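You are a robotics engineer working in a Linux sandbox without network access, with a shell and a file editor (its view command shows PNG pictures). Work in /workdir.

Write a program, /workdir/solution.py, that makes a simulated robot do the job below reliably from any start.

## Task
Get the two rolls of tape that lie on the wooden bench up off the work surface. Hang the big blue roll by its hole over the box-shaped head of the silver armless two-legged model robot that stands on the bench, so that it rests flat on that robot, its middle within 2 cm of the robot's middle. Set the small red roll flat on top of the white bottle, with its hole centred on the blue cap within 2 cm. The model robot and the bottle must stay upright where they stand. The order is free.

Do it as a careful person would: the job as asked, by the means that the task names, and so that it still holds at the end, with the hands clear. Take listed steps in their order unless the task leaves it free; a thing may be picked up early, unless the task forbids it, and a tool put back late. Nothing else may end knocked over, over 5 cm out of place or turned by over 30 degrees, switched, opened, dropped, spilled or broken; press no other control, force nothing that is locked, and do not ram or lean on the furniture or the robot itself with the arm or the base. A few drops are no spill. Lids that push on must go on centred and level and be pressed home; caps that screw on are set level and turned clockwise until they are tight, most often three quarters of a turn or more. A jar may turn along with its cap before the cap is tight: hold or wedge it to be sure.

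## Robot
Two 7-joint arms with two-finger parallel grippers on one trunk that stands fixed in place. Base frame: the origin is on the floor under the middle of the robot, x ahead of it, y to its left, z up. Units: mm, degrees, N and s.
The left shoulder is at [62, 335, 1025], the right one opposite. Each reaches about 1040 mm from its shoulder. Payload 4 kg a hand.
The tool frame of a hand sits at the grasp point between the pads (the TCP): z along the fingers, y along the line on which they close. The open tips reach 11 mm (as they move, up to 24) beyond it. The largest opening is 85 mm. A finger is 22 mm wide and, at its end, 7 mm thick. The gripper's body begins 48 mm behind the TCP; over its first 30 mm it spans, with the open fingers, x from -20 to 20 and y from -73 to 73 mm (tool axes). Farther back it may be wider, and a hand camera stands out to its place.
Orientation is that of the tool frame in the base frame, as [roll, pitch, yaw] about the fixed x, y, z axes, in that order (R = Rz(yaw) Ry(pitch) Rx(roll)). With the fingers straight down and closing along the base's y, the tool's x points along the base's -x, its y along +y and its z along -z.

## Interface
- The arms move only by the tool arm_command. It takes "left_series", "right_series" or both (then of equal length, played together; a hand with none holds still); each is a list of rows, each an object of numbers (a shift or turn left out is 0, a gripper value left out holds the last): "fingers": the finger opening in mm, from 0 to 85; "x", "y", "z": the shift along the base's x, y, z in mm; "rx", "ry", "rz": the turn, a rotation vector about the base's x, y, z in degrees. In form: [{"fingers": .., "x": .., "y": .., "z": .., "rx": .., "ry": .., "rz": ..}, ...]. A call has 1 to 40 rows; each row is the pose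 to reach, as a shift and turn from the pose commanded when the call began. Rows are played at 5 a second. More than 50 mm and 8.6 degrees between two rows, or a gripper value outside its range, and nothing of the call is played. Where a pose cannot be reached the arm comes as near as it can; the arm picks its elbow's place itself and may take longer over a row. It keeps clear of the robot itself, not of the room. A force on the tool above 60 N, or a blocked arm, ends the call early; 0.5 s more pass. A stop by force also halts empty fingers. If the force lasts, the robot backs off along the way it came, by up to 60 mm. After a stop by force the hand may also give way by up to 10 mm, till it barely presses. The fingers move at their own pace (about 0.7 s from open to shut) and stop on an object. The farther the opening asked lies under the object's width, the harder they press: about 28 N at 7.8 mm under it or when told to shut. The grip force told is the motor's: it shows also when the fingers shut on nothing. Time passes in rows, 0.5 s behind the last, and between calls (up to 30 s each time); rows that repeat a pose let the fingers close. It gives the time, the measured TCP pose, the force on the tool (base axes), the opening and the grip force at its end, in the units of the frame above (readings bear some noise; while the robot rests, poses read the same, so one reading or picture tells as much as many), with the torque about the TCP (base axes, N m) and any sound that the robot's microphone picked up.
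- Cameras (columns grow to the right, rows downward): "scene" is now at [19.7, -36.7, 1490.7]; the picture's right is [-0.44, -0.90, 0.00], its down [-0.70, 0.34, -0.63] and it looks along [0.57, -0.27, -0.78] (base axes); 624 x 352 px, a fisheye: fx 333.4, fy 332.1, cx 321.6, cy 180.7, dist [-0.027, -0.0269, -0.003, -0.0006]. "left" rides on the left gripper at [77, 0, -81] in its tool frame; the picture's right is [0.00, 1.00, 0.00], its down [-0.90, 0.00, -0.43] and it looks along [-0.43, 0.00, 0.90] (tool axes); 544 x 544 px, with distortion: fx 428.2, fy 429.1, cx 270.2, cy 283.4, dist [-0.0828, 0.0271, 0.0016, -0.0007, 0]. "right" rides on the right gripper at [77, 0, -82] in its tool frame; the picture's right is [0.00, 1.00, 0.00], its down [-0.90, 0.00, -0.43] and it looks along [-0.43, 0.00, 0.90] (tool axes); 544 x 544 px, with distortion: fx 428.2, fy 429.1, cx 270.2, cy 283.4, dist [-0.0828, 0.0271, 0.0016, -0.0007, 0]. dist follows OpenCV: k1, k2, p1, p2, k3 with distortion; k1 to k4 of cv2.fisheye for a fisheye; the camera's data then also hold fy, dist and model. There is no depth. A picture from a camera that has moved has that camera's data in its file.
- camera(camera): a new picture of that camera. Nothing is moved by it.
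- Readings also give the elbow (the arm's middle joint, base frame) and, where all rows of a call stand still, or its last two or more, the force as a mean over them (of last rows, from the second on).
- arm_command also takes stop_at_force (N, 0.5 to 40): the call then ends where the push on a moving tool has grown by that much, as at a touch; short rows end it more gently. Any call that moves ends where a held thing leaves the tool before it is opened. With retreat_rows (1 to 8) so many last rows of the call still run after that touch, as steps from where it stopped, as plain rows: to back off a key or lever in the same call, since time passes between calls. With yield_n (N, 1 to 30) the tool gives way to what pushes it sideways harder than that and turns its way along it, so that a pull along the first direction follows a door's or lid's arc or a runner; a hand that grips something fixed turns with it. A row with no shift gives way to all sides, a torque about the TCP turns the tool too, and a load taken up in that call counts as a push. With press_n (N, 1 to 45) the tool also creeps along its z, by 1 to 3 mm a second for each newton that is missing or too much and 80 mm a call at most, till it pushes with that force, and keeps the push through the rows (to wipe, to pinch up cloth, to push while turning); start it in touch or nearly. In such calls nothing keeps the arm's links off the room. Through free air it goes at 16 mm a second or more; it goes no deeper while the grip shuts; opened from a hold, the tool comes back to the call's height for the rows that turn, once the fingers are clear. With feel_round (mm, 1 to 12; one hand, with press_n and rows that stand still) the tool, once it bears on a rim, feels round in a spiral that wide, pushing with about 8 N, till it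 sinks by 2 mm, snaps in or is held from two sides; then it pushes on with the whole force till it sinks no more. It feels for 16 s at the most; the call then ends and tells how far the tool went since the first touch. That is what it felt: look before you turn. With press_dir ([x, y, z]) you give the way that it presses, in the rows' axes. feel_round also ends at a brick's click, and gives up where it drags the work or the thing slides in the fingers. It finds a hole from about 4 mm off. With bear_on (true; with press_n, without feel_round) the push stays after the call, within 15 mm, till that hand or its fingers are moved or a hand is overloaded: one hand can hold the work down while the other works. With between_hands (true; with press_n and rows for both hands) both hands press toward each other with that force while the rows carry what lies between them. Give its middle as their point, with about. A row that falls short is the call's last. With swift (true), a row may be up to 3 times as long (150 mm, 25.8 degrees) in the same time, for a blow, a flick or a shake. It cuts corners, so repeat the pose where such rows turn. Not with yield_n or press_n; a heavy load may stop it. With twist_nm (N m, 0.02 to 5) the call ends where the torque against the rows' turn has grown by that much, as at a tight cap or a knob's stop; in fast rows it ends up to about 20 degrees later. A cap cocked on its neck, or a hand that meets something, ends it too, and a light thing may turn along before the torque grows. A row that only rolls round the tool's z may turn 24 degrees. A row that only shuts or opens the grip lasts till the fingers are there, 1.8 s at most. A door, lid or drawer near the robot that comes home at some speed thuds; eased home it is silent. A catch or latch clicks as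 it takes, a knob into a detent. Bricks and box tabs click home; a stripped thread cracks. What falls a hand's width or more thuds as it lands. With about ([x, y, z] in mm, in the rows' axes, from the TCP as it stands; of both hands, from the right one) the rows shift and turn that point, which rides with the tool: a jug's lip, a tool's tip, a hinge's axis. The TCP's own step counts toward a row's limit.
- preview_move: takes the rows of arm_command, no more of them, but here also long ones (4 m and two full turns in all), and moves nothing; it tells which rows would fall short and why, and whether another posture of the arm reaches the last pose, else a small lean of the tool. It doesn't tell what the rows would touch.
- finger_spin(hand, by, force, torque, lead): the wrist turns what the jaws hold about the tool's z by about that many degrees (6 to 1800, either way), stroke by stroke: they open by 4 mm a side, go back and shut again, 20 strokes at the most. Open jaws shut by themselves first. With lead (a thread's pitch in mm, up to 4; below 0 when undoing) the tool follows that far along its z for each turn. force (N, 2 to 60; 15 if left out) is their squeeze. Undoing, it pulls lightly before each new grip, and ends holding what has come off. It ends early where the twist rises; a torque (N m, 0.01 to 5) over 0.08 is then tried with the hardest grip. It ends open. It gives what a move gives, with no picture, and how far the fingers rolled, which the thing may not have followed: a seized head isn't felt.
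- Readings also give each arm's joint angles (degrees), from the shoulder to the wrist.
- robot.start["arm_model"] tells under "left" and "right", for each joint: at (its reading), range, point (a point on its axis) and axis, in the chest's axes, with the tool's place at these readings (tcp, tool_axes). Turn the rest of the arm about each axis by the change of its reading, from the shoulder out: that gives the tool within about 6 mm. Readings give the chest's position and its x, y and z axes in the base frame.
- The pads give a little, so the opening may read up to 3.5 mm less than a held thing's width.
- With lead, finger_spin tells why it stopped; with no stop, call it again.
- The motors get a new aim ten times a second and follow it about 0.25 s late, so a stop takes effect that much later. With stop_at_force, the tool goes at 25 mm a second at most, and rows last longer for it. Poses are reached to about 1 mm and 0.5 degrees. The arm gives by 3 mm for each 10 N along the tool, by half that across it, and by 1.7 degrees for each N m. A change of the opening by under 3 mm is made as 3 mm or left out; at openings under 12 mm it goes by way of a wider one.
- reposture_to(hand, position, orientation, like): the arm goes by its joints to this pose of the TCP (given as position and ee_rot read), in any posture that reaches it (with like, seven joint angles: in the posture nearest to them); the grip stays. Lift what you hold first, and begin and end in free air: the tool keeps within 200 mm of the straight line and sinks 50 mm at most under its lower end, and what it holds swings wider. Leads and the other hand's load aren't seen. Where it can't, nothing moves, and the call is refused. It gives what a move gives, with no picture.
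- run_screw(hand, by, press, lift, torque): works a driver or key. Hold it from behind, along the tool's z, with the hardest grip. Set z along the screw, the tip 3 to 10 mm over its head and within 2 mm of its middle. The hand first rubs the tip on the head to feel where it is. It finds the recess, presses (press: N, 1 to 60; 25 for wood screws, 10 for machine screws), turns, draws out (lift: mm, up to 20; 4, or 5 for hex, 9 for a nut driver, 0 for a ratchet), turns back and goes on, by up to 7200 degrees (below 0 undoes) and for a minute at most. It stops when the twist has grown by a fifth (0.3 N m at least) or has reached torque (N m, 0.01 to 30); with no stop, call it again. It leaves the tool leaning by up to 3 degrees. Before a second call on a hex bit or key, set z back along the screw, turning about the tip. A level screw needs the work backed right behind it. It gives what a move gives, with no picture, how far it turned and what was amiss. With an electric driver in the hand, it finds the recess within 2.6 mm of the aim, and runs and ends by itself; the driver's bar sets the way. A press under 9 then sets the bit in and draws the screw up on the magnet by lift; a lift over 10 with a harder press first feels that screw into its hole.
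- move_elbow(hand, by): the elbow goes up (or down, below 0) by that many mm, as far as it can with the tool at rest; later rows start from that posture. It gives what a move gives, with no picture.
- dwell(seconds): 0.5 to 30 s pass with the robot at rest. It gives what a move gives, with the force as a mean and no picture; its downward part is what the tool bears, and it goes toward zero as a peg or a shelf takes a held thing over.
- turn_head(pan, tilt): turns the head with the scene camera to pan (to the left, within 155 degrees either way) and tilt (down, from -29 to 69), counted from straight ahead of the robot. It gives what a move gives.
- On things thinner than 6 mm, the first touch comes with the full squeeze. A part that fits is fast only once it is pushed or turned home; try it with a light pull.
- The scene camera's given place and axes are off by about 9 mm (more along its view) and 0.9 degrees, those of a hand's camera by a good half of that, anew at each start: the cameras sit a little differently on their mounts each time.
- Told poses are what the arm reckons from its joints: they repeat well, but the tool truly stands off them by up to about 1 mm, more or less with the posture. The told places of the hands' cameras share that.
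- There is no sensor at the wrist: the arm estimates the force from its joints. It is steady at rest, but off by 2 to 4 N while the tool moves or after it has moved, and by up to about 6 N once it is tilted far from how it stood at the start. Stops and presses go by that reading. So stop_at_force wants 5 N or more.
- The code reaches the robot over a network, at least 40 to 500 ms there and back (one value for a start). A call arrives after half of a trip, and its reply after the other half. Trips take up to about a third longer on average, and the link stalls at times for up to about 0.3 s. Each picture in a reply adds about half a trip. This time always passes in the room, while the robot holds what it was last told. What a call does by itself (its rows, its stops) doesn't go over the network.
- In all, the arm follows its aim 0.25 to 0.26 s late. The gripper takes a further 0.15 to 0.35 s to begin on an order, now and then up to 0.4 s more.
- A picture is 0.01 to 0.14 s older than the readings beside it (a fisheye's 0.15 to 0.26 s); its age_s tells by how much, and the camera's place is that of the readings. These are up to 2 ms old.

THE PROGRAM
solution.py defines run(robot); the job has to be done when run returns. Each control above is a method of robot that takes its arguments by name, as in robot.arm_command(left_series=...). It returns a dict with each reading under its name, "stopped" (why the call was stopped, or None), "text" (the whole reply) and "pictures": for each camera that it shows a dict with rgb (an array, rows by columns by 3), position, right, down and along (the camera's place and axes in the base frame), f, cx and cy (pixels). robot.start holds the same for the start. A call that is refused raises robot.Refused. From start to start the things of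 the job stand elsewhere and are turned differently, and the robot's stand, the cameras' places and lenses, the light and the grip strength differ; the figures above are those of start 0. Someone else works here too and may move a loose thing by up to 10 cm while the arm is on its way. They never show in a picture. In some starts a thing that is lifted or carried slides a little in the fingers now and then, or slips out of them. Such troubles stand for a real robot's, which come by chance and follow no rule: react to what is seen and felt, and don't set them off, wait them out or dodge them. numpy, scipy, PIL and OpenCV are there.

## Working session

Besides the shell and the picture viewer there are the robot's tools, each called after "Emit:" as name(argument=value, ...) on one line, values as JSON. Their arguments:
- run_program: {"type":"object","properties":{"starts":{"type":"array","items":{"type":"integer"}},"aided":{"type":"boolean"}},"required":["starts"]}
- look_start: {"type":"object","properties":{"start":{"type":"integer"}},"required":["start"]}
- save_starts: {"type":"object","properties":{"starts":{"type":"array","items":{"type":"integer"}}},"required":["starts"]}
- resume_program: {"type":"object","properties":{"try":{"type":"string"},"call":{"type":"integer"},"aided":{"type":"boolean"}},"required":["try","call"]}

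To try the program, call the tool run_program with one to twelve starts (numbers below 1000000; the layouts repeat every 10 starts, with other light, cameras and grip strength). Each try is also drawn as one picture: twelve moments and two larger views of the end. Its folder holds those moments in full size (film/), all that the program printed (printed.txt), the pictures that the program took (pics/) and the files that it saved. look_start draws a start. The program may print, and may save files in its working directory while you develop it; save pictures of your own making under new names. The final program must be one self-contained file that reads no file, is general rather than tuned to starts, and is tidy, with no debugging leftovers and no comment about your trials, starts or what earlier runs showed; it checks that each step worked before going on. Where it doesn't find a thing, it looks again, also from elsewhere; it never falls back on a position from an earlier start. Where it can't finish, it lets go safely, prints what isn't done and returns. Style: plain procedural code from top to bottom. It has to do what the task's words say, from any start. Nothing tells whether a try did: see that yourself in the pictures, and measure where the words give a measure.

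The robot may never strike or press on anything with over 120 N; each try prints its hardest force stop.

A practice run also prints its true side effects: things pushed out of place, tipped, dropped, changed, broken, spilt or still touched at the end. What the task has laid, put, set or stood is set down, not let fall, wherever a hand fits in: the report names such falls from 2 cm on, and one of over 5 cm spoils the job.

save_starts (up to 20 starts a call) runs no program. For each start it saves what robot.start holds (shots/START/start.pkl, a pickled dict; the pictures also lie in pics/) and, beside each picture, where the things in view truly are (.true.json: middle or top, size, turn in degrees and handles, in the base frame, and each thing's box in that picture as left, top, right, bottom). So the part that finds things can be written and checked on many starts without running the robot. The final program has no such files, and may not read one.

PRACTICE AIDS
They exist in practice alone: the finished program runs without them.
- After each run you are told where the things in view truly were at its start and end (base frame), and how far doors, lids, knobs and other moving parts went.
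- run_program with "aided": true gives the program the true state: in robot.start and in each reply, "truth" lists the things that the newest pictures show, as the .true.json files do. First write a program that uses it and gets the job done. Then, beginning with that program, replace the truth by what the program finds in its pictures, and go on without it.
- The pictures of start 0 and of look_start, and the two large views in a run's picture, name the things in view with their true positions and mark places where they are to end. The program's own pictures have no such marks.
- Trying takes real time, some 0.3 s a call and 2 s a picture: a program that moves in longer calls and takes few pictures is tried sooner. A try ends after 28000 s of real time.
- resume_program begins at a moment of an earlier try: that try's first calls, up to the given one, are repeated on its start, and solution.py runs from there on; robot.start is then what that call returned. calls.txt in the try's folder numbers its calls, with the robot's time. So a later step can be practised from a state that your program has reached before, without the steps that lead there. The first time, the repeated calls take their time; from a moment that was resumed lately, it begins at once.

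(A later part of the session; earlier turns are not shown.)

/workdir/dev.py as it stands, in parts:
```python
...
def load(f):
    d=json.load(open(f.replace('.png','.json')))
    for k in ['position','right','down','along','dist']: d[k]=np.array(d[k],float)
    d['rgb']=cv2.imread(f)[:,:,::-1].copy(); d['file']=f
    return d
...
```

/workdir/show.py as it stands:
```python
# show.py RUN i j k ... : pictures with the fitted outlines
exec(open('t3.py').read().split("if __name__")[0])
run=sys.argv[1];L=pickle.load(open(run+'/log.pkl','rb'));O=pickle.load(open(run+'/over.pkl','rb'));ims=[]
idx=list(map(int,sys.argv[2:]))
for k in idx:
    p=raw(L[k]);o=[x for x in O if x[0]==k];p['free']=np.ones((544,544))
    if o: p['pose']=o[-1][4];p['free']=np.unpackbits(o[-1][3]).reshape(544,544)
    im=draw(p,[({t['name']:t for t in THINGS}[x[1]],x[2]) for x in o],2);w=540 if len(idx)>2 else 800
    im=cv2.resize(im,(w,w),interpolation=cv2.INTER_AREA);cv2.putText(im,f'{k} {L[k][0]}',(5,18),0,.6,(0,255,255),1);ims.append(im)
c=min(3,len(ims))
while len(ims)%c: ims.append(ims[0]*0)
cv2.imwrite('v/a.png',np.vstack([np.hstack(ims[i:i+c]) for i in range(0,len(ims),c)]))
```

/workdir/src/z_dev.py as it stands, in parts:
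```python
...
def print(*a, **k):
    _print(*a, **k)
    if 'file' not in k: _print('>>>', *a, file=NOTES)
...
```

Emit:
run_program(starts=[20,22,23,24,25,26,27,28,29], aided=true)

```text
start 20: the program ran to its end; ended at 196 s after 84 calls; force stops 0; side effects: none; picture: runs/010_start20/film.png
truly, at the start (base frame, mm): masking tape middle [705.0, -142.0, 732.0], turned -91.0 degrees; linkage robot middle [752.0, -17.0, 897.0], turned 85.0 degrees; insulating tape middle [578.0, -21.0, 729.0], turned -83.0 degrees; alcohol bottle middle [670.0, 120.0, 794.0], turned -90.0 degrees; stilt robot head middle [426.0, 294.0, 1104.0], turned to -0.0 degrees (shut -60.0, open 60.0); stilt robot left arm middle [324.0, 318.0, 1051.0], turned to -0.0 degrees (shut 0.0, open 100.0); stilt robot right arm middle [530.0, 275.0, 1051.0], turned to -0.0 degrees (shut 0.0, open 100.0); stilt robot middle [426.0, 290.0, 934.0], turned -90.0 degrees; linkage robot head middle [755.0, -18.0, 1091.0], turned to 0.0 degrees (shut -60.0, open 60.0); black robot left arm middle [691.0, -383.0, 1095.0], turned to -0.0 degrees (shut 0.0, open 100.0)
truly, at the end (base frame, mm): masking tape middle [757.0, -28.0, 1082.0], turned -97.0 degrees; linkage robot middle [752.0, -17.0, 897.0], turned 85.0 degrees; insulating tape middle [670.0, 120.0, 850.0], turned -61.0 degrees; alcohol bottle middle [670.0, 120.0, 794.0], turned -90.0 degrees; stilt robot left arm middle [324.0, 318.0, 1051.0], turned to -0.0 degrees (shut 0.0, open 100.0); linkage robot head middle [755.0, -18.0, 1091.0], turned to 0.0 degrees (shut -60.0, open 60.0); stilt robot head middle [426.0, 294.0, 1104.0], turned to -0.0 degrees (shut -60.0, open 60.0); black robot left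 arm middle [691.0, -383.0, 1095.0], turned to -0.0 degrees (shut 0.0, open 100.0); black robot head middle [795.0, -367.0, 1147.0], turned to -0.0 degrees (shut -60.0, open 60.0); stilt robot middle [426.0, 290.0, 934.0], turned -90.0 degrees; stilt robot right arm middle [530.0, 275.0, 1051.0], turned to -0.0 degrees (shut 0.0, open 100.0); black robot right arm middle [898.0, -346.0, 1095.0], turned to -0.0 degrees (shut 0.0, open 100.0); black robot middle [777.0, -369.0, 930.0], turned -90.0 degrees; lid middle [670.0, 120.0, 863.0], turned -90.0 degrees
truly, parts that move: stilt robot head turns from -60 (shut) to 60 (open) degrees: -0 at the start, -0 to -0 on the way, -0 at the end; stilt robot left arm turns from 0 (shut) to 100 (open) degrees: -0 at the start, -0 to -0 on the way, -0 at the end; stilt robot right arm turns from 0 (shut) to 100 (open) degrees: -0 at the start, -0 to -0 on the way, -0 at the end; linkage robot head turns from -60 (shut) to 60 (open) degrees: 0 at the start, 0 to 0 on the way, 0 at the end; black robot left arm turns from 0 (shut) to 100 (open) degrees: -0 at the start, -0 to -0 on the way, -0 at the end; black robot head turns from -60 (shut) to 60 (open) degrees: -0 at the start, -0 to -0 on the way, -0 at the end; black robot right arm turns from 0 (shut) to 100 (open) degrees: -0 at the start, -0 to -0 on the way, -0 at the end; d string tuning peg turns from -180 (shut) to 180 (open) degrees: -0 at the start, -0 to -0 on the way, -0 at the end
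red roll: it is not where it was
Done: the blue roll is on the model robot
Done: the red roll is on the bottle
pics 33 jmax [ 54  58  70 140  79 102 145]

start 22: the program ran to its end; ended at 153 s after 84 calls; force stops 0; side effects: none; picture: runs/010_start22/film.png
truly, at the start (base frame, mm): masking tape middle [700.0, -170.0, 732.0], turned -90.0 degrees; linkage robot middle [862.0, -51.0, 897.0], turned 152.0 degrees; insulating tape middle [714.0, -1.0, 729.0], turned 104.0 degrees; alcohol bottle middle [720.0, 120.0, 794.0], turned -90.0 degrees; stilt robot head middle [476.0, 294.0, 1104.0], turned to -0.0 degrees (shut -60.0, open 60.0); stilt robot left arm middle [374.0, 318.0, 1051.0], turned to -0.0 degrees (shut 0.0, open 100.0); stilt robot right arm middle [580.0, 275.0, 1051.0], turned to -0.0 degrees (shut 0.0, open 100.0); stilt robot middle [476.0, 290.0, 934.0], turned -90.0 degrees
truly, at the end (base frame, mm): masking tape middle [863.0, -59.0, 1082.0], turned -98.0 degrees; linkage robot middle [862.0, -51.0, 897.0], turned 152.0 degrees; insulating tape middle [719.0, 120.0, 851.0], turned 115.0 degrees; alcohol bottle middle [720.0, 120.0, 794.0], turned -90.0 degrees; stilt robot left arm middle [374.0, 318.0, 1051.0], turned to -0.0 degrees (shut 0.0, open 100.0); stilt robot head middle [476.0, 294.0, 1104.0], turned to -0.0 degrees (shut -60.0, open 60.0); linkage robot head middle [864.0, -49.0, 1091.0], turned to -0.0 degrees (shut -60.0, open 60.0); black robot left arm middle [741.0, -383.0, 1095.0], turned to -0.0 degrees (shut 0.0, open 100.0); black robot head middle [845.0, -367.0, 1147.0], turned to -0.0 degrees (shut -60.0, open 60.0); stilt robot middle [476.0, 290.0, 934.0], turned -90.0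 degrees; stilt robot right arm middle [580.0, 275.0, 1051.0], turned to -0.0 degrees (shut 0.0, open 100.0); black robot middle [827.0, -369.0, 930.0], turned -90.0 degrees
truly, parts that move: stilt robot head turns from -60 (shut) to 60 (open) degrees: -0 at the start, -0 to -0 on the way, -0 at the end; stilt robot left arm turns from 0 (shut) to 100 (open) degrees: -0 at the start, -0 to -0 on the way, -0 at the end; stilt robot right arm turns from 0 (shut) to 100 (open) degrees: -0 at the start, -0 to -0 on the way, -0 at the end; linkage robot head turns from -60 (shut) to 60 (open) degrees: 0 at the start, 0 to 0 on the way, -0 at the end; black robot left arm turns from 0 (shut) to 100 (open) degrees: -0 at the start, -0 to -0 on the way, -0 at the end; black robot head turns from -60 (shut) to 60 (open) degrees: -0 at the start, -0 to -0 on the way, -0 at the end; black robot right arm turns from 0 (shut) to 100 (open) degrees: -0 at the start, -0 to -0 on the way, -0 at the end; d string tuning peg turns from -180 (shut) to 180 (open) degrees: -0 at the start, -0 to -0 on the way, -0 at the end
blue roll: it is not where it was
Done: the blue roll is on the model robot
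Done: the red roll is on the bottle
pics 33 jmax [ 54  59  70 130  80 101 146]

start 23: the program ran to its end; ended at 152 s after 79 calls; force stops 0; side effects: none; picture: runs/010_start23/film.png
truly, at the start (base frame, mm): masking tape middle [684.0, -134.0, 732.0], turned 123.0 degrees; linkage robot middle [850.0, -54.0, 897.0], turned 161.0 degrees; insulating tape middle [715.0, 1.0, 729.0], turned -104.0 degrees; alcohol bottle middle [720.0, 120.0, 794.0], turned -90.0 degrees; stilt robot head middle [476.0, 294.0, 1104.0], turned to -0.0 degrees (shut -60.0, open 60.0); stilt robot left arm middle [374.0, 318.0, 1051.0], turned to -0.0 degrees (shut 0.0, open 100.0); stilt robot middle [476.0, 290.0, 934.0], turned -90.0 degrees; stilt robot right arm middle [580.0, 275.0, 1051.0], turned to -0.0 degrees (shut 0.0, open 100.0)
truly, at the end (base frame, mm): masking tape middle [852.0, -61.0, 1082.0], turned 146.0 degrees; linkage robot middle [850.0, -54.0, 897.0], turned 161.0 degrees; insulating tape middle [720.0, 120.0, 851.0], turned -103.0 degrees; alcohol bottle middle [720.0, 120.0, 794.0], turned -90.0 degrees; stilt robot left arm middle [374.0, 318.0, 1051.0], turned to -0.0 degrees (shut 0.0, open 100.0); linkage robot head middle [851.0, -52.0, 1091.0], turned to -0.0 degrees (shut -60.0, open 60.0); stilt robot head middle [476.0, 294.0, 1104.0], turned to -0.0 degrees (shut -60.0, open 60.0); black robot left arm middle [741.0, -383.0, 1095.0], turned to -0.0 degrees (shut 0.0, open 100.0); black robot head middle [845.0, -367.0, 1147.0], turned to -0.0 degrees (shut -60.0, open 60.0); stilt robot middle [476.0, 290.0, 934.0], turned -90.0 degrees; stilt robot right arm middle [580.0, 275.0, 1051.0], turned to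 -0.0 degrees (shut 0.0, open 100.0)
truly, parts that move: stilt robot head turns from -60 (shut) to 60 (open) degrees: -0 at the start, -0 to -0 on the way, -0 at the end; stilt robot left arm turns from 0 (shut) to 100 (open) degrees: -0 at the start, -0 to -0 on the way, -0 at the end; stilt robot right arm turns from 0 (shut) to 100 (open) degrees: -0 at the start, -0 to -0 on the way, -0 at the end; linkage robot head turns from -60 (shut) to 60 (open) degrees: 0 at the start, 0 to 0 on the way, -0 at the end; black robot left arm turns from 0 (shut) to 100 (open) degrees: -0 at the start, -0 to -0 on the way, -0 at the end; black robot head turns from -60 (shut) to 60 (open) degrees: -0 at the start, -0 to -0 on the way, -0 at the end; black robot right arm turns from 0 (shut) to 100 (open) degrees: -0 at the start, -0 to -0 on the way, -0 at the end; d string tuning peg turns from -180 (shut) to 180 (open) degrees: -0 at the start, -0 to -0 on the way, -0 at the end
Done: the blue roll is on the model robot
Done: the red roll is on the bottle
pics 31 jmax [ 63  62  70 130  79 101 145]

start 24: the program ran to its end; ended at 172 s after 79 calls; force stops 0; side effects: none; picture: runs/010_start24/film.png
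truly, at the start (base frame, mm): masking tape middle [675.0, -143.0, 732.0], turned 8.0 degrees; linkage robot middle [865.0, -32.0, 897.0], turned -90.0 degrees; insulating tape middle [694.0, -11.0, 729.0], turned 25.0 degrees; alcohol bottle middle [720.0, 120.0, 794.0], turned -90.0 degrees; stilt robot head middle [476.0, 294.0, 1104.0], turned to -0.0 degrees (shut -60.0, open 60.0); stilt robot left arm middle [374.0, 318.0, 1051.0], turned to -0.0 degrees (shut 0.0, open 100.0); stilt robot middle [476.0, 290.0, 934.0], turned -90.0 degrees; stilt robot right arm middle [580.0, 275.0, 1051.0], turned to -0.0 degrees (shut 0.0, open 100.0)
truly, at the end (base frame, mm): masking tape middle [864.0, -37.0, 1082.0], turned 46.0 degrees; linkage robot middle [865.0, -32.0, 897.0], turned -90.0 degrees; insulating tape middle [720.0, 119.0, 850.0], turned 31.0 degrees; alcohol bottle middle [720.0, 120.0, 794.0], turned -90.0 degrees; stilt robot left arm middle [374.0, 318.0, 1051.0], turned to -0.0 degrees (shut 0.0, open 100.0); stilt robot head middle [476.0, 294.0, 1104.0], turned to -0.0 degrees (shut -60.0, open 60.0); linkage robot head middle [862.0, -31.0, 1091.0], turned to -0.0 degrees (shut -60.0, open 60.0); black robot left arm middle [741.0, -383.0, 1095.0], turned to -0.0 degrees (shut 0.0, open 100.0); black robot head middle [845.0, -367.0, 1147.0], turned to -0.0 degrees (shut -60.0, open 60.0); stilt robot middle [476.0, 290.0, 934.0], turned -90.0 degrees; stilt robot right arm middle [580.0, 275.0, 1051.0], turned to -0.0 degrees (shut 0.0, open 100.0); black robot right arm middle [948.0, -346.0, 1095.0], turned to -0.0 degrees (shut 0.0, open 100.0)
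truly, parts that move: stilt robot head turns from -60 (shut) to 60 (open) degrees: -0 at the start, -0 to -0 on the way, -0 at the end; stilt robot left arm turns from 0 (shut) to 100 (open) degrees: -0 at the start, -0 to -0 on the way, -0 at the end; stilt robot right arm turns from 0 (shut) to 100 (open) degrees: -0 at the start, -0 to -0 on the way, -0 at the end; black robot left arm turns from 0 (shut) to 100 (open) degrees: -0 at the start, -0 to -0 on the way, -0 at the end; linkage robot head turns from -60 (shut) to 60 (open) degrees: 0 at the start, 0 to 0 on the way, -0 at the end; black robot head turns from -60 (shut) to 60 (open) degrees: -0 at the start, -0 to -0 on the way, -0 at the end; black robot right arm turns from 0 (shut) to 100 (open) degrees: -0 at the start, -0 to -0 on the way, -0 at the end; d string tuning peg turns from -180 (shut) to 180 (open) degrees: -0 at the start, -0 to -0 on the way, -0 at the end
Done: the blue roll is on the model robot
Done: the red roll is on the bottle
pics 31 jmax [ 69  62  70 132  79 101 144]

start 25: the program ran to its end; ended at 167 s after 84 calls; force stops 0; side effects: none; picture: runs/010_start25/film.png
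truly, at the start (base frame, mm): masking tape middle [650.0, -170.0, 732.0], turned -90.0 degrees; linkage robot middle [815.0, -32.0, 897.0], turned -90.0 degrees; insulating tape middle [635.0, -42.0, 729.0], turned -170.0 degrees; alcohol bottle middle [670.0, 120.0, 794.0], turned -90.0 degrees; stilt robot head middle [426.0, 294.0, 1104.0], turned to -0.0 degrees (shut -60.0, open 60.0); stilt robot left arm middle [324.0, 318.0, 1051.0], turned to -0.0 degrees (shut 0.0, open 100.0); stilt robot middle [426.0, 290.0, 934.0], turned -90.0 degrees; black robot left arm middle [691.0, -383.0, 1095.0], turned to -0.0 degrees (shut 0.0, open 100.0)
truly, at the end (base frame, mm): masking tape middle [809.0, -20.0, 1082.0], turned -78.0 degrees; linkage robot middle [815.0, -32.0, 897.0], turned -90.0 degrees; insulating tape middle [669.0, 120.0, 851.0], turned -161.0 degrees; alcohol bottle middle [670.0, 120.0, 794.0], turned -90.0 degrees; stilt robot left arm middle [324.0, 318.0, 1051.0], turned to -0.0 degrees (shut 0.0, open 100.0); stilt robot head middle [426.0, 294.0, 1104.0], turned to -0.0 degrees (shut -60.0, open 60.0); linkage robot head middle [812.0, -31.0, 1091.0], turned to 0.0 degrees (shut -60.0, open 60.0); black robot left arm middle [691.0, -383.0, 1095.0], turned to -0.0 degrees (shut 0.0, open 100.0); black robot head middle [795.0, -367.0, 1147.0], turned to -0.0 degrees (shut -60.0, open 60.0); stilt robot middle [426.0, 290.0, 934.0], turned -90.0 degrees; black robot right arm middle [898.0, -346.0, 1095.0], turned to -0.0 degrees (shut 0.0, open 100.0); black robot middle [777.0, -369.0, 930.0], turned -90.0 degrees; lid middle [670.0, 120.0, 863.0], turned -90.0 degrees
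truly, parts that move: stilt robot head turns from -60 (shut) to 60 (open) degrees: -0 at the start, -0 to -0 on the way, -0 at the end; stilt robot left arm turns from 0 (shut) to 100 (open) degrees: -0 at the start, -0 to -0 on the way, -0 at the end; black robot left arm turns from 0 (shut) to 100 (open) degrees: -0 at the start, -0 to -0 on the way, -0 at the end; linkage robot head turns from -60 (shut) to 60 (open) degrees: 0 at the start, 0 to 0 on the way, 0 at the end; stilt robot right arm turns from 0 (shut) to 100 (open) degrees: -0 at the start, -0 to -0 on the way, -0 at the end; black robot head turns from -60 (shut) to 60 (open) degrees: -0 at the start, -0 to -0 on the way, -0 at the end; black robot right arm turns from 0 (shut) to 100 (open) degrees: -0 at the start, -0 to -0 on the way, -0 at the end; d string tuning peg turns from -180 (shut) to 180 (open) degrees: -0 at the start, -0 to -0 on the way, -0 at the end
blue roll: it is not where it was
Done: the blue roll is on the model robot
Done: the red roll is on the bottle
pics 33 jmax [ 54  54  71 138  79 101 146]

start 26: the program ran to its end; ended at 212 s after 103 calls; force stops 0; side effects: none; picture: runs/010_start26/film.png
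truly, at the start (base frame, mm): masking tape middle [650.0, -120.0, 732.0], turned -90.0 degrees; linkage robot middle [810.0, -23.0, 897.0], turned -7.0 degrees; insulating tape middle [684.0, 56.0, 729.0], turned 137.0 degrees; alcohol bottle middle [585.0, 52.0, 794.0], turned -42.0 degrees; stilt robot head middle [426.0, 344.0, 1104.0], turned to -0.0 degrees (shut -60.0, open 60.0); stilt robot left arm middle [324.0, 368.0, 1051.0], turned to -0.0 degrees (shut 0.0, open 100.0); stilt robot middle [426.0, 340.0, 934.0], turned -90.0 degrees; black robot left arm middle [691.0, -333.0, 1095.0], turned to -0.0 degrees (shut 0.0, open 100.0); lid middle [585.0, 52.0, 863.0], turned -42.0 degrees
truly, at the end (base frame, mm): masking tape middle [806.0, -19.0, 1082.0], turned -32.0 degrees; linkage robot middle [810.0, -23.0, 897.0], turned -7.0 degrees; insulating tape middle [586.0, 52.0, 851.0], turned 83.0 degrees; alcohol bottle middle [585.0, 52.0, 794.0], turned -42.0 degrees; stilt robot left arm middle [324.0, 368.0, 1051.0], turned to -0.0 degrees (shut 0.0, open 100.0); black robot left arm middle [691.0, -333.0, 1095.0], turned to -0.0 degrees (shut 0.0, open 100.0); stilt robot head middle [426.0, 344.0, 1104.0], turned to -0.0 degrees (shut -60.0, open 60.0); linkage robot head middle [809.0, -26.0, 1091.0], turned to -0.0 degrees (shut -60.0, open 60.0); black robot head middle [795.0, -317.0, 1147.0], turned to -0.0 degrees (shut -60.0, open 60.0); stilt robot middle [426.0, 340.0, 934.0], turned -90.0 degrees; black robot right arm middle [898.0, -296.0, 1095.0], turned to -0.0 degrees (shut 0.0, open 100.0); black robot middle [777.0, -319.0, 930.0], turned -90.0 degrees; lid middle [585.0, 52.0, 863.0], turned -42.0 degrees
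truly, parts that move: stilt robot head turns from -60 (shut) to 60 (open) degrees: -0 at the start, -0 to -0 on the way, -0 at the end; stilt robot left arm turns from 0 (shut) to 100 (open) degrees: -0 at the start, -0 to -0 on the way, -0 at the end; black robot left arm turns from 0 (shut) to 100 (open) degrees: -0 at the start, -0 to -0 on the way, -0 at the end; linkage robot head turns from -60 (shut) to 60 (open) degrees: 0 at the start, 0 to 0 on the way, -0 at the end; stilt robot right arm turns from 0 (shut) to 100 (open) degrees: -0 at the start, -0 to -0 on the way, -0 at the end; black robot head turns from -60 (shut) to 60 (open) degrees: -0 at the start, -0 to -0 on the way, -0 at the end; black robot right arm turns from 0 (shut) to 100 (open) degrees: -0 at the start, -0 to -0 on the way, -0 at the end; d string tuning peg turns from -180 (shut) to 180 (open) degrees: -0 at the start, -0 to -0 on the way, -0 at the end
blue roll: it slipped out of the fingers
blue roll: it slipped out of the fingers
Done: the blue roll is on the model robot
Done: the red roll is on the bottle
pics 39 jmax [ 55  87  69 136  79 102 144]

start 27: the program ran to its end; ended at 162 s after 79 calls; force stops 0; side effects: none; picture: runs/010_start27/film.png
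truly, at the start (base frame, mm): masking tape middle [677.0, -182.0, 732.0], turned -88.0 degrees; linkage robot middle [842.0, -179.0, 897.0], turned 109.0 degrees; insulating tape middle [718.0, -49.0, 729.0], turned 150.0 degrees; alcohol bottle middle [720.0, 70.0, 794.0], turned -90.0 degrees; stilt robot head middle [476.0, 244.0, 1104.0], turned to -0.0 degrees (shut -60.0, open 60.0); stilt robot left arm middle [374.0, 268.0, 1051.0], turned to -0.0 degrees (shut 0.0, open 100.0); stilt robot right arm middle [580.0, 225.0, 1051.0], turned to -0.0 degrees (shut 0.0, open 100.0); stilt robot middle [476.0, 240.0, 934.0], turned -90.0 degrees
truly, at the end (base frame, mm): masking tape middle [840.0, -172.0, 1082.0], turned -67.0 degrees; linkage robot middle [842.0, -179.0, 897.0], turned 109.0 degrees; insulating tape middle [720.0, 69.0, 851.0], turned 160.0 degrees; alcohol bottle middle [720.0, 70.0, 794.0], turned -90.0 degrees; stilt robot left arm middle [374.0, 268.0, 1051.0], turned to -0.0 degrees (shut 0.0, open 100.0); linkage robot head middle [845.0, -179.0, 1091.0], turned to -0.0 degrees (shut -60.0, open 60.0); stilt robot head middle [476.0, 244.0, 1104.0], turned to -0.0 degrees (shut -60.0, open 60.0); black robot left arm middle [741.0, -433.0, 1095.0], turned to -0.0 degrees (shut 0.0, open 100.0); black robot head middle [845.0, -417.0, 1147.0], turned to -0.0 degrees (shut -60.0, open 60.0); stilt robot right arm middle [580.0, 225.0, 1051.0], turned to -0.0 degrees (shut 0.0, open 100.0); stilt robot middle [476.0, 240.0, 934.0], turned -90.0 degrees; lid middle [720.0, 70.0, 863.0], turned -90.0 degrees
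truly, parts that move: stilt robot head turns from -60 (shut) to 60 (open) degrees: -0 at the start, -0 to -0 on the way, -0 at the end; stilt robot left arm turns from 0 (shut) to 100 (open) degrees: -0 at the start, -0 to -0 on the way, -0 at the end; stilt robot right arm turns from 0 (shut) to 100 (open) degrees: -0 at the start, -0 to -0 on the way, -0 at the end; linkage robot head turns from -60 (shut) to 60 (open) degrees: 0 at the start, 0 to 0 on the way, -0 at the end; black robot left arm turns from 0 (shut) to 100 (open) degrees: -0 at the start, -0 to -0 on the way, -0 at the end; black robot head turns from -60 (shut) to 60 (open) degrees: -0 at the start, -0 to -0 on the way, -0 at the end; d string tuning peg turns from -180 (shut) to 180 (open) degrees: -0 at the start, -0 to -0 on the way, -0 at the end; a string tuning peg turns from -180 (shut) to 180 (open) degrees: 0 at the start, 0 to 0 on the way, 0 at the end
Done: the blue roll is on the model robot
Done: the red roll is on the bottle
pics 31 jmax [ 54  58  70 133  79 101 150]

start 28: the program ran to its end; ended at 234 s after 127 calls; force stops 0; side effects: none; picture: runs/010_start28/film.png
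truly, at the start (base frame, mm): masking tape middle [700.0, -170.0, 732.0], turned -90.0 degrees; linkage robot middle [797.0, -31.0, 897.0], turned -88.0 degrees; insulating tape middle [638.0, -12.0, 729.0], turned -51.0 degrees; alcohol bottle middle [720.0, 120.0, 794.0], turned -90.0 degrees; stilt robot head middle [476.0, 294.0, 1104.0], turned to -0.0 degrees (shut -60.0, open 60.0); stilt robot left arm middle [374.0, 318.0, 1051.0], turned to -0.0 degrees (shut 0.0, open 100.0); stilt robot middle [476.0, 290.0, 934.0], turned -90.0 degrees; stilt robot right arm middle [580.0, 275.0, 1051.0], turned to -0.0 degrees (shut 0.0, open 100.0)
truly, at the end (base frame, mm): masking tape middle [790.0, -20.0, 1082.0], turned -72.0 degrees; linkage robot middle [797.0, -31.0, 897.0], turned -88.0 degrees; insulating tape middle [720.0, 119.0, 851.0], turned -49.0 degrees; alcohol bottle middle [720.0, 119.0, 794.0], turned -90.0 degrees; linkage robot head middle [794.0, -31.0, 1091.0], turned to 0.0 degrees (shut -60.0, open 60.0); stilt robot left arm middle [374.0, 318.0, 1051.0], turned to -0.0 degrees (shut 0.0, open 100.0); stilt robot head middle [476.0, 294.0, 1104.0], turned to -0.0 degrees (shut -60.0, open 60.0); black robot left arm middle [741.0, -383.0, 1095.0], turned to -0.0 degrees (shut 0.0, open 100.0); black robot head middle [845.0, -367.0, 1147.0], turned to -0.0 degrees (shut -60.0, open 60.0); stilt robot middle [476.0, 290.0, 934.0], turned -90.0 degrees; stilt robot right arm middle [580.0, 275.0, 1051.0], turned to -0.0 degrees (shut 0.0, open 100.0); black robot middle [827.0, -369.0, 930.0], turned -90.0 degrees
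truly, parts that move: stilt robot head turns from -60 (shut) to 60 (open) degrees: -0 at the start, -0 to -0 on the way, -0 at the end; stilt robot left arm turns from 0 (shut) to 100 (open) degrees: -0 at the start, -0 to -0 on the way, -0 at the end; stilt robot right arm turns from 0 (shut) to 100 (open) degrees: -0 at the start, -0 to -0 on the way, -0 at the end; linkage robot head turns from -60 (shut) to 60 (open) degrees: 0 at the start, 0 to 0 on the way, 0 at the end; black robot left arm turns from 0 (shut) to 100 (open) degrees: -0 at the start, -0 to -0 on the way, -0 at the end; black robot head turns from -60 (shut) to 60 (open) degrees: -0 at the start, -0 to -0 on the way, -0 at the end; black robot right arm turns from 0 (shut) to 100 (open) degrees: -0 at the start, -0 to -0 on the way, -0 at the end; d string tuning peg turns from -180 (shut) to 180 (open) degrees: -0 at the start, -0 to -0 on the way, -0 at the end
blue roll: it does not show between the fingers
blue roll: it needs another grip
blue roll: the model robot is not where it was
blue roll: the model robot is not where it was
blue roll: it needs another grip
Done: the blue roll is on the model robot
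Done: the red roll is on the bottle
pics 47 jmax [ 54  55  70 130  79 101 148]

start 29: the program ran to its end; ended at 153 s after 80 calls; force stops 0; side effects: none; picture: runs/010_start29/film.png
truly, at the start (base frame, mm): masking tape middle [630.0, -133.0, 732.0], turned -37.0 degrees; linkage robot middle [813.0, -78.0, 897.0], turned -180.0 degrees; insulating tape middle [598.0, 19.0, 729.0], turned 123.0 degrees; alcohol bottle middle [670.0, 120.0, 794.0], turned -90.0 degrees; stilt robot head middle [426.0, 294.0, 1104.0], turned to -0.0 degrees (shut -60.0, open 60.0); stilt robot left arm middle [324.0, 318.0, 1051.0], turned to -0.0 degrees (shut 0.0, open 100.0); stilt robot right arm middle [530.0, 275.0, 1051.0], turned to -0.0 degrees (shut 0.0, open 100.0); stilt robot middle [426.0, 290.0, 934.0], turned -90.0 degrees
truly, at the end (base frame, mm): masking tape middle [660.0, -117.0, 732.0], turned -49.0 degrees; linkage robot middle [813.0, -78.0, 897.0], turned -180.0 degrees; insulating tape middle [598.0, 19.0, 729.0], turned 123.0 degrees; alcohol bottle middle [670.0, 120.0, 794.0], turned -90.0 degrees; stilt robot left arm middle [324.0, 318.0, 1051.0], turned to -0.0 degrees (shut 0.0, open 100.0); stilt robot head middle [426.0, 294.0, 1104.0], turned to -0.0 degrees (shut -60.0, open 60.0); black robot middle [777.0, -369.0, 930.0], turned -90.0 degrees; lid middle [670.0, 120.0, 863.0], turned -90.0 degrees; linkage robot head middle [814.0, -75.0, 1091.0], turned to 0.0 degrees (shut -60.0, open 60.0); tied wiring loom middle [981.0, -104.0, 733.0], turned -90.0 degrees; black robot left arm middle [691.0, -383.0, 1095.0], turned to -0.0 degrees (shut 0.0, open 100.0); stilt robot middle [426.0, 290.0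, 934.0], turned -90.0 degrees; stilt robot right arm middle [530.0, 275.0, 1051.0], turned to -0.0 degrees (shut 0.0, open 100.0); bicycle rear wheel middle [918.0, 118.0, 838.0], turned to -0.0 degrees (shut 0.0, open 360.0); black robot head middle [795.0, -367.0, 1147.0], turned to -0.0 degrees (shut -60.0, open 60.0); black robot right arm middle [898.0, -346.0, 1095.0], turned to -0.0 degrees (shut 0.0, open 100.0)
truly, parts that move: stilt robot head turns from -60 (shut) to 60 (open) degrees: -0 at the start, -0 to -0 on the way, -0 at the end; stilt robot left arm turns from 0 (shut) to 100 (open) degrees: -0 at the start, -0 to -0 on the way, -0 at the end; stilt robot right arm turns from 0 (shut) to 100 (open) degrees: -0 at the start, -0 to -0 on the way, -0 at the end; linkage robot head turns from -60 (shut) to 60 (open) degrees: 0 at the start, 0 to 0 on the way, 0 at the end; black robot left arm turns from 0 (shut) to 100 (open) degrees: -0 at the start, -0 to -0 on the way, -0 at the end; black robot head turns from -60 (shut) to 60 (open) degrees: -0 at the start, -0 to -0 on the way, -0 at the end; black robot right arm turns from 0 (shut) to 100 (open) degrees: -0 at the start, -0 to -0 on the way, -0 at the end; d string tuning peg turns from -180 (shut) to 180 (open) degrees: -0 at the start, -0 to -0 on the way, -0 at the end
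blue roll: it needs another grip
blue roll: it needs another grip
blue roll: it does not show between the fingers
blue roll: it does not show between the fingers
blue roll: it does not show between the fingers
blue roll: it does not show between the fingers
blue roll: it does not show between the fingers
blue roll: it does not show between the fingers
Stopped: it slipped out of the fingers
Not done: the blue roll is not on the model robot
Not done: the red roll is not on the bottle
pics 29 jmax [ 54  50  69 140  79 101 151]
```

```bash
cd /workdir && f(){ grep -E "^pic|hold|>>>|grip az|stay|stopped|fit blue" runs/$1/notes.txt | tail -n +$2 | head -$3 | cut -c1-170; }; f 010_start29 12 62; echo; grep -E "hold|>>>|grip az|stay model|stopped" runs/010_start28/notes.txt | cut -c1-150 | head -40; echo;  grep -E -B3 ">>> blue" runs/010_start26/notes.txt | cut -c1-200
```

```text
pic 9 find
    fit blue roll [(0.71, 153)] [ 632.  -132.8  733. ] [ 0.5 -0.7 -0. ] err [2.  0.2 1. ]
  grip az 20 [ -7.1 -45.1  17.3] tilt 40 21.720155840711044 43.720155840711044
pic 10 pick_up
    stay blue roll True [(0.79, 119)] [ 631.  -133.6  733.1] [-0.8  0.4 -0. ] err [ 1.  -0.6  1.1]
pic 11 pick_up
    stay blue roll True [(0.86, 108)] [ 631.3 -133.7  732.5] [-0.1 -0.1 -0. ] err [ 1.3 -0.7  0.5]
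pic 12 pick_up
    fit blue roll [(0.73, 74)] [ 631.4 -134.   769.6] [ 1.   0.  19.8] err [ 1.4 -0.  -0.4]
    hold [ -5.8 -45.2  19.5] tilt 39.9
pic 13 set_on/find
    fit blue roll [(0.85, 96)] [ 679.9  -74.4 1166.7] [ -3.1 -11.3  18.8] err [ 0.9 -0.4 -0.3]
    hold [ -7.6 -44.7  28.8] tilt 29.8
>>> blue roll: it needs another grip
pic 14 find
    fit blue roll [(0.78, 168)] [ 633.2 -132.7  733. ] [ 0.2 -0.4 19.5] err [2.2 0.3 1. ]
  grip az 20 [ -7.1 -45.1  17.3] tilt 40 21.720155840711044 43.720155840711044
pic 15 pick_up
    stay blue roll True [(0.76, 116)] [ 632.6 -133.   732.9] [-0.5  0.1 19.5] err [ 1.6 -0.   0.9]
pic 16 pick_up
    stay blue roll True [(0.87, 108)] [ 632.7 -133.   732.5] [ 0.  -0.1 19.5] err [ 1.7 -0.   0.5]
pic 17 pick_up
    fit blue roll [(0.84, 86)] [ 633.3 -132.7  769. ] [ 1.4 -0.  19.5] err [ 1.3  0.3 -1. ]
    hold [ -6.4 -45.5  19.7] tilt 40.0
pic 18 set_on/find
    fit blue roll [(0.86, 90)] [ 675.9  -75.7 1169. ] [ 3.  -8.6 18.8] err [ 0.9 -0.7  0. ]
    hold [ -5.9 -45.8  24.1] tilt 30.8
>>> blue roll: it needs another grip
pic 19 find
    fit blue roll [(0.69, 150)] [ 634.5 -132.7  732.8] [ 0.1 -0.4 19.5] err [2.5 0.3 0.8]
  grip az 19 [ -7.1 -45.1  17.3] tilt 40 21.720155840711044 43.720155840711044
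pic 20 pick_up
    stay blue roll True [(0.75, 115)] [ 633.9 -133.3  733.1] [-0.6  0.7 19.5] err [ 1.9 -0.3  1.1]
pic 21 pick_up
    stay blue roll True [(0.91, 112)] [ 633.6 -133.1  732.4] [-0.  -0.1 19.5] err [ 1.6 -0.1  0.4]
pic 22 pick_up
    fit blue roll [(0.83, 88)] [ 634.  -134.5  769.8] [ 0.9  0.1 19.4] err [ 1.  -0.5 -1.2]
    hold [ -6.5 -44.4  18.5] tilt 39.6
pic 23 set_on/find
    fit blue roll [(0.36, 33)]
    fit blue roll [(0.17, 16), (0.22, 20), (0.32, 31), (0.49, 45)]
>>> blue roll: it does not show between the fingers
pic 24 set_on/find
    fit blue roll [(0.34, 31)]
    fit blue roll [(0.17, 15), (0.19, 17), (0.37, 35), (0.48, 44)]
>>> blue roll: it does not show between the fingers
pic 25 set_on/find
    fit blue roll [(0.31, 28)]
    fit blue roll [(0.19, 17), (0.26, 23), (0.33, 31), (0.49, 45)]
>>> blue roll: it does not show between the fingers
pic 26 set_on/find
    fit blue roll [(0.35, 32)]
    fit blue roll [(0.13, 11), (0.24, 22), (0.32, 30), (0.52, 47)]
>>> blue roll: it does not show between the fingers
pic 27 set_on/find
    fit blue roll [(0.37, 34)]
    fit blue roll [(0.18, 15), (0.31, 29), (0.34, 32), (0.53, 49)]
>>> blue roll: it does not show between the fingers
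pic 28 set_on/find
    fit blue roll [(0.32, 29)]
    fit blue roll [(0.13, 12), (0.26, 24), (0.32, 30), (0.47, 43)]
>>> blue roll: it does not show between the fingers

  grip az 15 [-7.1 45.1 17.3] tilt 40 21.720155840711044 43.720155840711044
    hold [-5.7 45.1 19.7] tilt 34.0
>>> blue roll: it does not show between the fingers
    hold [-6.6 43.5 32. ] tilt 26.2
move t=90 [ 680.6 -123.7  752. ] via [] miss [0.4 0.2 5. ] j [ 34  54  14  86  12  20 -20] F [0.5, 0.9, -1.7] o 18.4 stopped in row 14 (right hand): t
>>> blue roll: it needs another grip
  grip az 14 [-7.1 45.1 17.3] tilt 40 21.720155840711044 43.720155840711044
    hold [-5.9 45.4 17.5] tilt 40.1
    hold [-5.7 45.3 16.9] tilt 40.0
    hold [-6.  45.2 16.8] tilt 39.8
    stay model robot False [(0.48, 31)] [ 795.1  -30.4 1069.8] [ -0.3  -0.5 109.3] err [ -1.9   0.6 172.8]
>>> blue roll: the model robot is not where it was
    hold [-5.8 45.2 16.9] tilt 40.0
    hold [-4.9 45.8 19.4] tilt 35.2
    stay model robot True [(0.53, 38)] [ 794.2  -30.4 1070. ] [ -0.4  -0.8 109.7] err [ -2.8   0.6 173. ]
    hold [-5.2 45.7 19.3] tilt 35.0
    stay model robot False [(0.42, 36)] [ 794.2  -30.4 1070. ] [ -0.4  -0.8 109.7] err [ -2.8   0.6 173. ]
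>>> blue roll: the model robot is not where it was
    hold [-3.1 46.4 23.2] tilt 26.6
move t=140 [ 684.6 -126.6  753.3] via [] miss [-0.  -0.2  3.9] j [ 17  51  -2  91  17  11 -20] F [-0.5, 2.6, -2.1] o 18.9 stopped in row 13 (right han
>>> blue roll: it needs another grip
  grip az 14 [-7.1 45.1 17.3] tilt 40 21.720155840711044 43.720155840711044
    hold [-6.1 45.4 18.3] tilt 39.4
    hold [-5.1 45.5 18.9] tilt 36.8
    hold [-4.6 46.  21.4] tilt 32.8
    stay model robot True [(0.51, 40)] [ 794.7  -30.6 1069.4] [ -0.6  -1.1 109.8] err [ -2.3   0.4 172.4]
    hold [-4.2 46.2 21. ] tilt 32.9
    stay model robot True [(0.51, 45)] [ 794.1  -30.2 1069.4] [ -0.6  -1.1 109.8] err [ -2.9   0.8 172.4]
    hold [-4.1 46.2 20.5] tilt 32.9
    hold [-4.3 45.9 21.1] tilt 32.8
  grip az 29 [-5.3  0.  14.2] tilt 45 62.0 84.0
    hold [-6.9  0.  14.5] tilt 43.7
    hold [-6.8  0.  14.3] tilt 43.9
    hold [-7.1 -0.  14.2] tilt 43.6
    hold [-6.7  0.6 14.1] tilt 44.4
    hold [-6.6 -0.1 13.9] tilt 44.7
    hold [-6.1 -0.6 13.9] tilt 38.6
>>> Done: the blue roll is on the model robot
>>> Done: the red roll is on the bottle

    fit blue roll [(0.84, 84)] [ 649.9 -119.4  769.7] [-1.3 -0.2 19.8] err [-0.1  0.6 -0.3]
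    hold [-7.6 44.4 16.9] tilt 45.2
move t=81 [ 670.6  -84.2 1178.8] via [] miss [ -36.     3.1 -336.2] j [ 32  40  10 114   6 -19 -13] F [-1.6, -1.0, 0.2] o 12.0 stopped in row 5 (right hand): the held 
>>> blue roll: it slipped out of the fingers
--
    fit blue roll [(0.82, 82)] [ 661.8 -104.6  770.2] [-1.3 -0.2 25.9] err [ 0.8  0.4 -0.8]
    hold [-7.6 44.7 17. ] tilt 45.3
move t=104 [ 670.3  -84.3 1178.3] via [] miss [ -28.6   13.6 -329.7] j [ 26  40   4 112  13 -17 -12] F [-0.4, 0.5, -0.8] o 12.0 stopped in row 6 (right hand): the held 
>>> blue roll: it slipped out of the fingers
```

```bash
cd /workdir && python show.py runs/010_start29 12 13 22 23 && cp v/a.png v/b.png && python show.py runs/010_start28 12 13 14 21 22 24 && python - <<'EOF'
import pickle
for s in (29,28):
    L=pickle.load(open(f'runs/010_start{s}/log.pkl','rb'))
    for k in (12,13,22,23):
        print(s,k,L[k][3]['right_opening'],L[k][3]['right_position'],[t for t in L[k][2] if t['name']=='masking tape'])
EOF
tail -5 runs/010_start29/notes.txt | cut -c1-220
```

```text
29 12 20.6 [639.1, -179.4, 788.1] [{'name': 'masking tape', 'centre': [630.0, -134.0, 770.0], 'size': [112.0, 112.0, 25.0], 'yaw': -37.0, 'tilt': 0, 'foot_top_z': [758.0, 783.0]}]
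29 13 20.6 [682.4, -120.7, 1193.7] [{'name': 'masking tape', 'centre': [679.0, -74.0, 1167.0], 'size': [112.0, 112.0, 25.0], 'yaw': -42.0, 'tilt': 11, 'foot_top_z': [1139.0, 1194.0]}]
29 22 20.3 [642.3, -178.6, 788.2] [{'name': 'masking tape', 'centre': [633.0, -134.0, 771.0], 'size': [112.0, 112.0, 25.0], 'yaw': -51.0, 'tilt': 0, 'foot_top_z': [758.0, 783.0]}]
29 23 17.8 [682.0, -121.9, 1193.9] [{'name': 'masking tape', 'centre': [683.0, -74.0, 1166.0], 'size': [112.0, 112.0, 25.0], 'yaw': -62.0, 'tilt': 22, 'foot_top_z': [1126.0, 1206.0]}]
28 12 18.9 [682.0, -127.7, 786.0] [{'name': 'masking tape', 'centre': [701.0, -170.0, 769.0], 'size': [112.0, 112.0, 25.0], 'yaw': -90.0, 'tilt': 6, 'foot_top_z': [750.0, 788.0]}]
28 13 19.6 [680.7, -77.7, 1206.7] [{'name': 'masking tape', 'centre': [710.0, -113.0, 1176.0], 'size': [112.0, 112.0, 25.0], 'yaw': -74.0, 'tilt': 17, 'foot_top_z': [1142.0, 1211.0]}]
28 22 20.4 [765.5, 17.3, 1150.0] [{'name': 'masking tape', 'centre': [791.0, -22.0, 1133.0], 'size': [112.0, 112.0, 25.0], 'yaw': -74.0, 'tilt': 5, 'foot_top_z': [1116.0, 1151.0]}]
28 23 20.4 [763.3, 18.1, 1142.4] [{'name': 'masking tape', 'centre': [788.0, -21.0, 1125.0], 'size': [112.0, 112.0, 25.0], 'yaw': -74.0, 'tilt': 1, 'foot_top_z': [1112.0, 1139.0]}]
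>>> blue roll: it does not show between the fingers
move t=153 [ 642.2 -177.1  787.2] via [] miss [ 2.9  3.5 29.7] j [ 20  41  10 114  31 -17 -29] F [0.9, -1.8, -0.1] o 11.9 stopped in row 18 (right hand): the held
>>> Stopped: it slipped out of the fingers
>>> Not done: the blue roll is not on the model robot
>>> Not done: the red roll is not on the bottle
```

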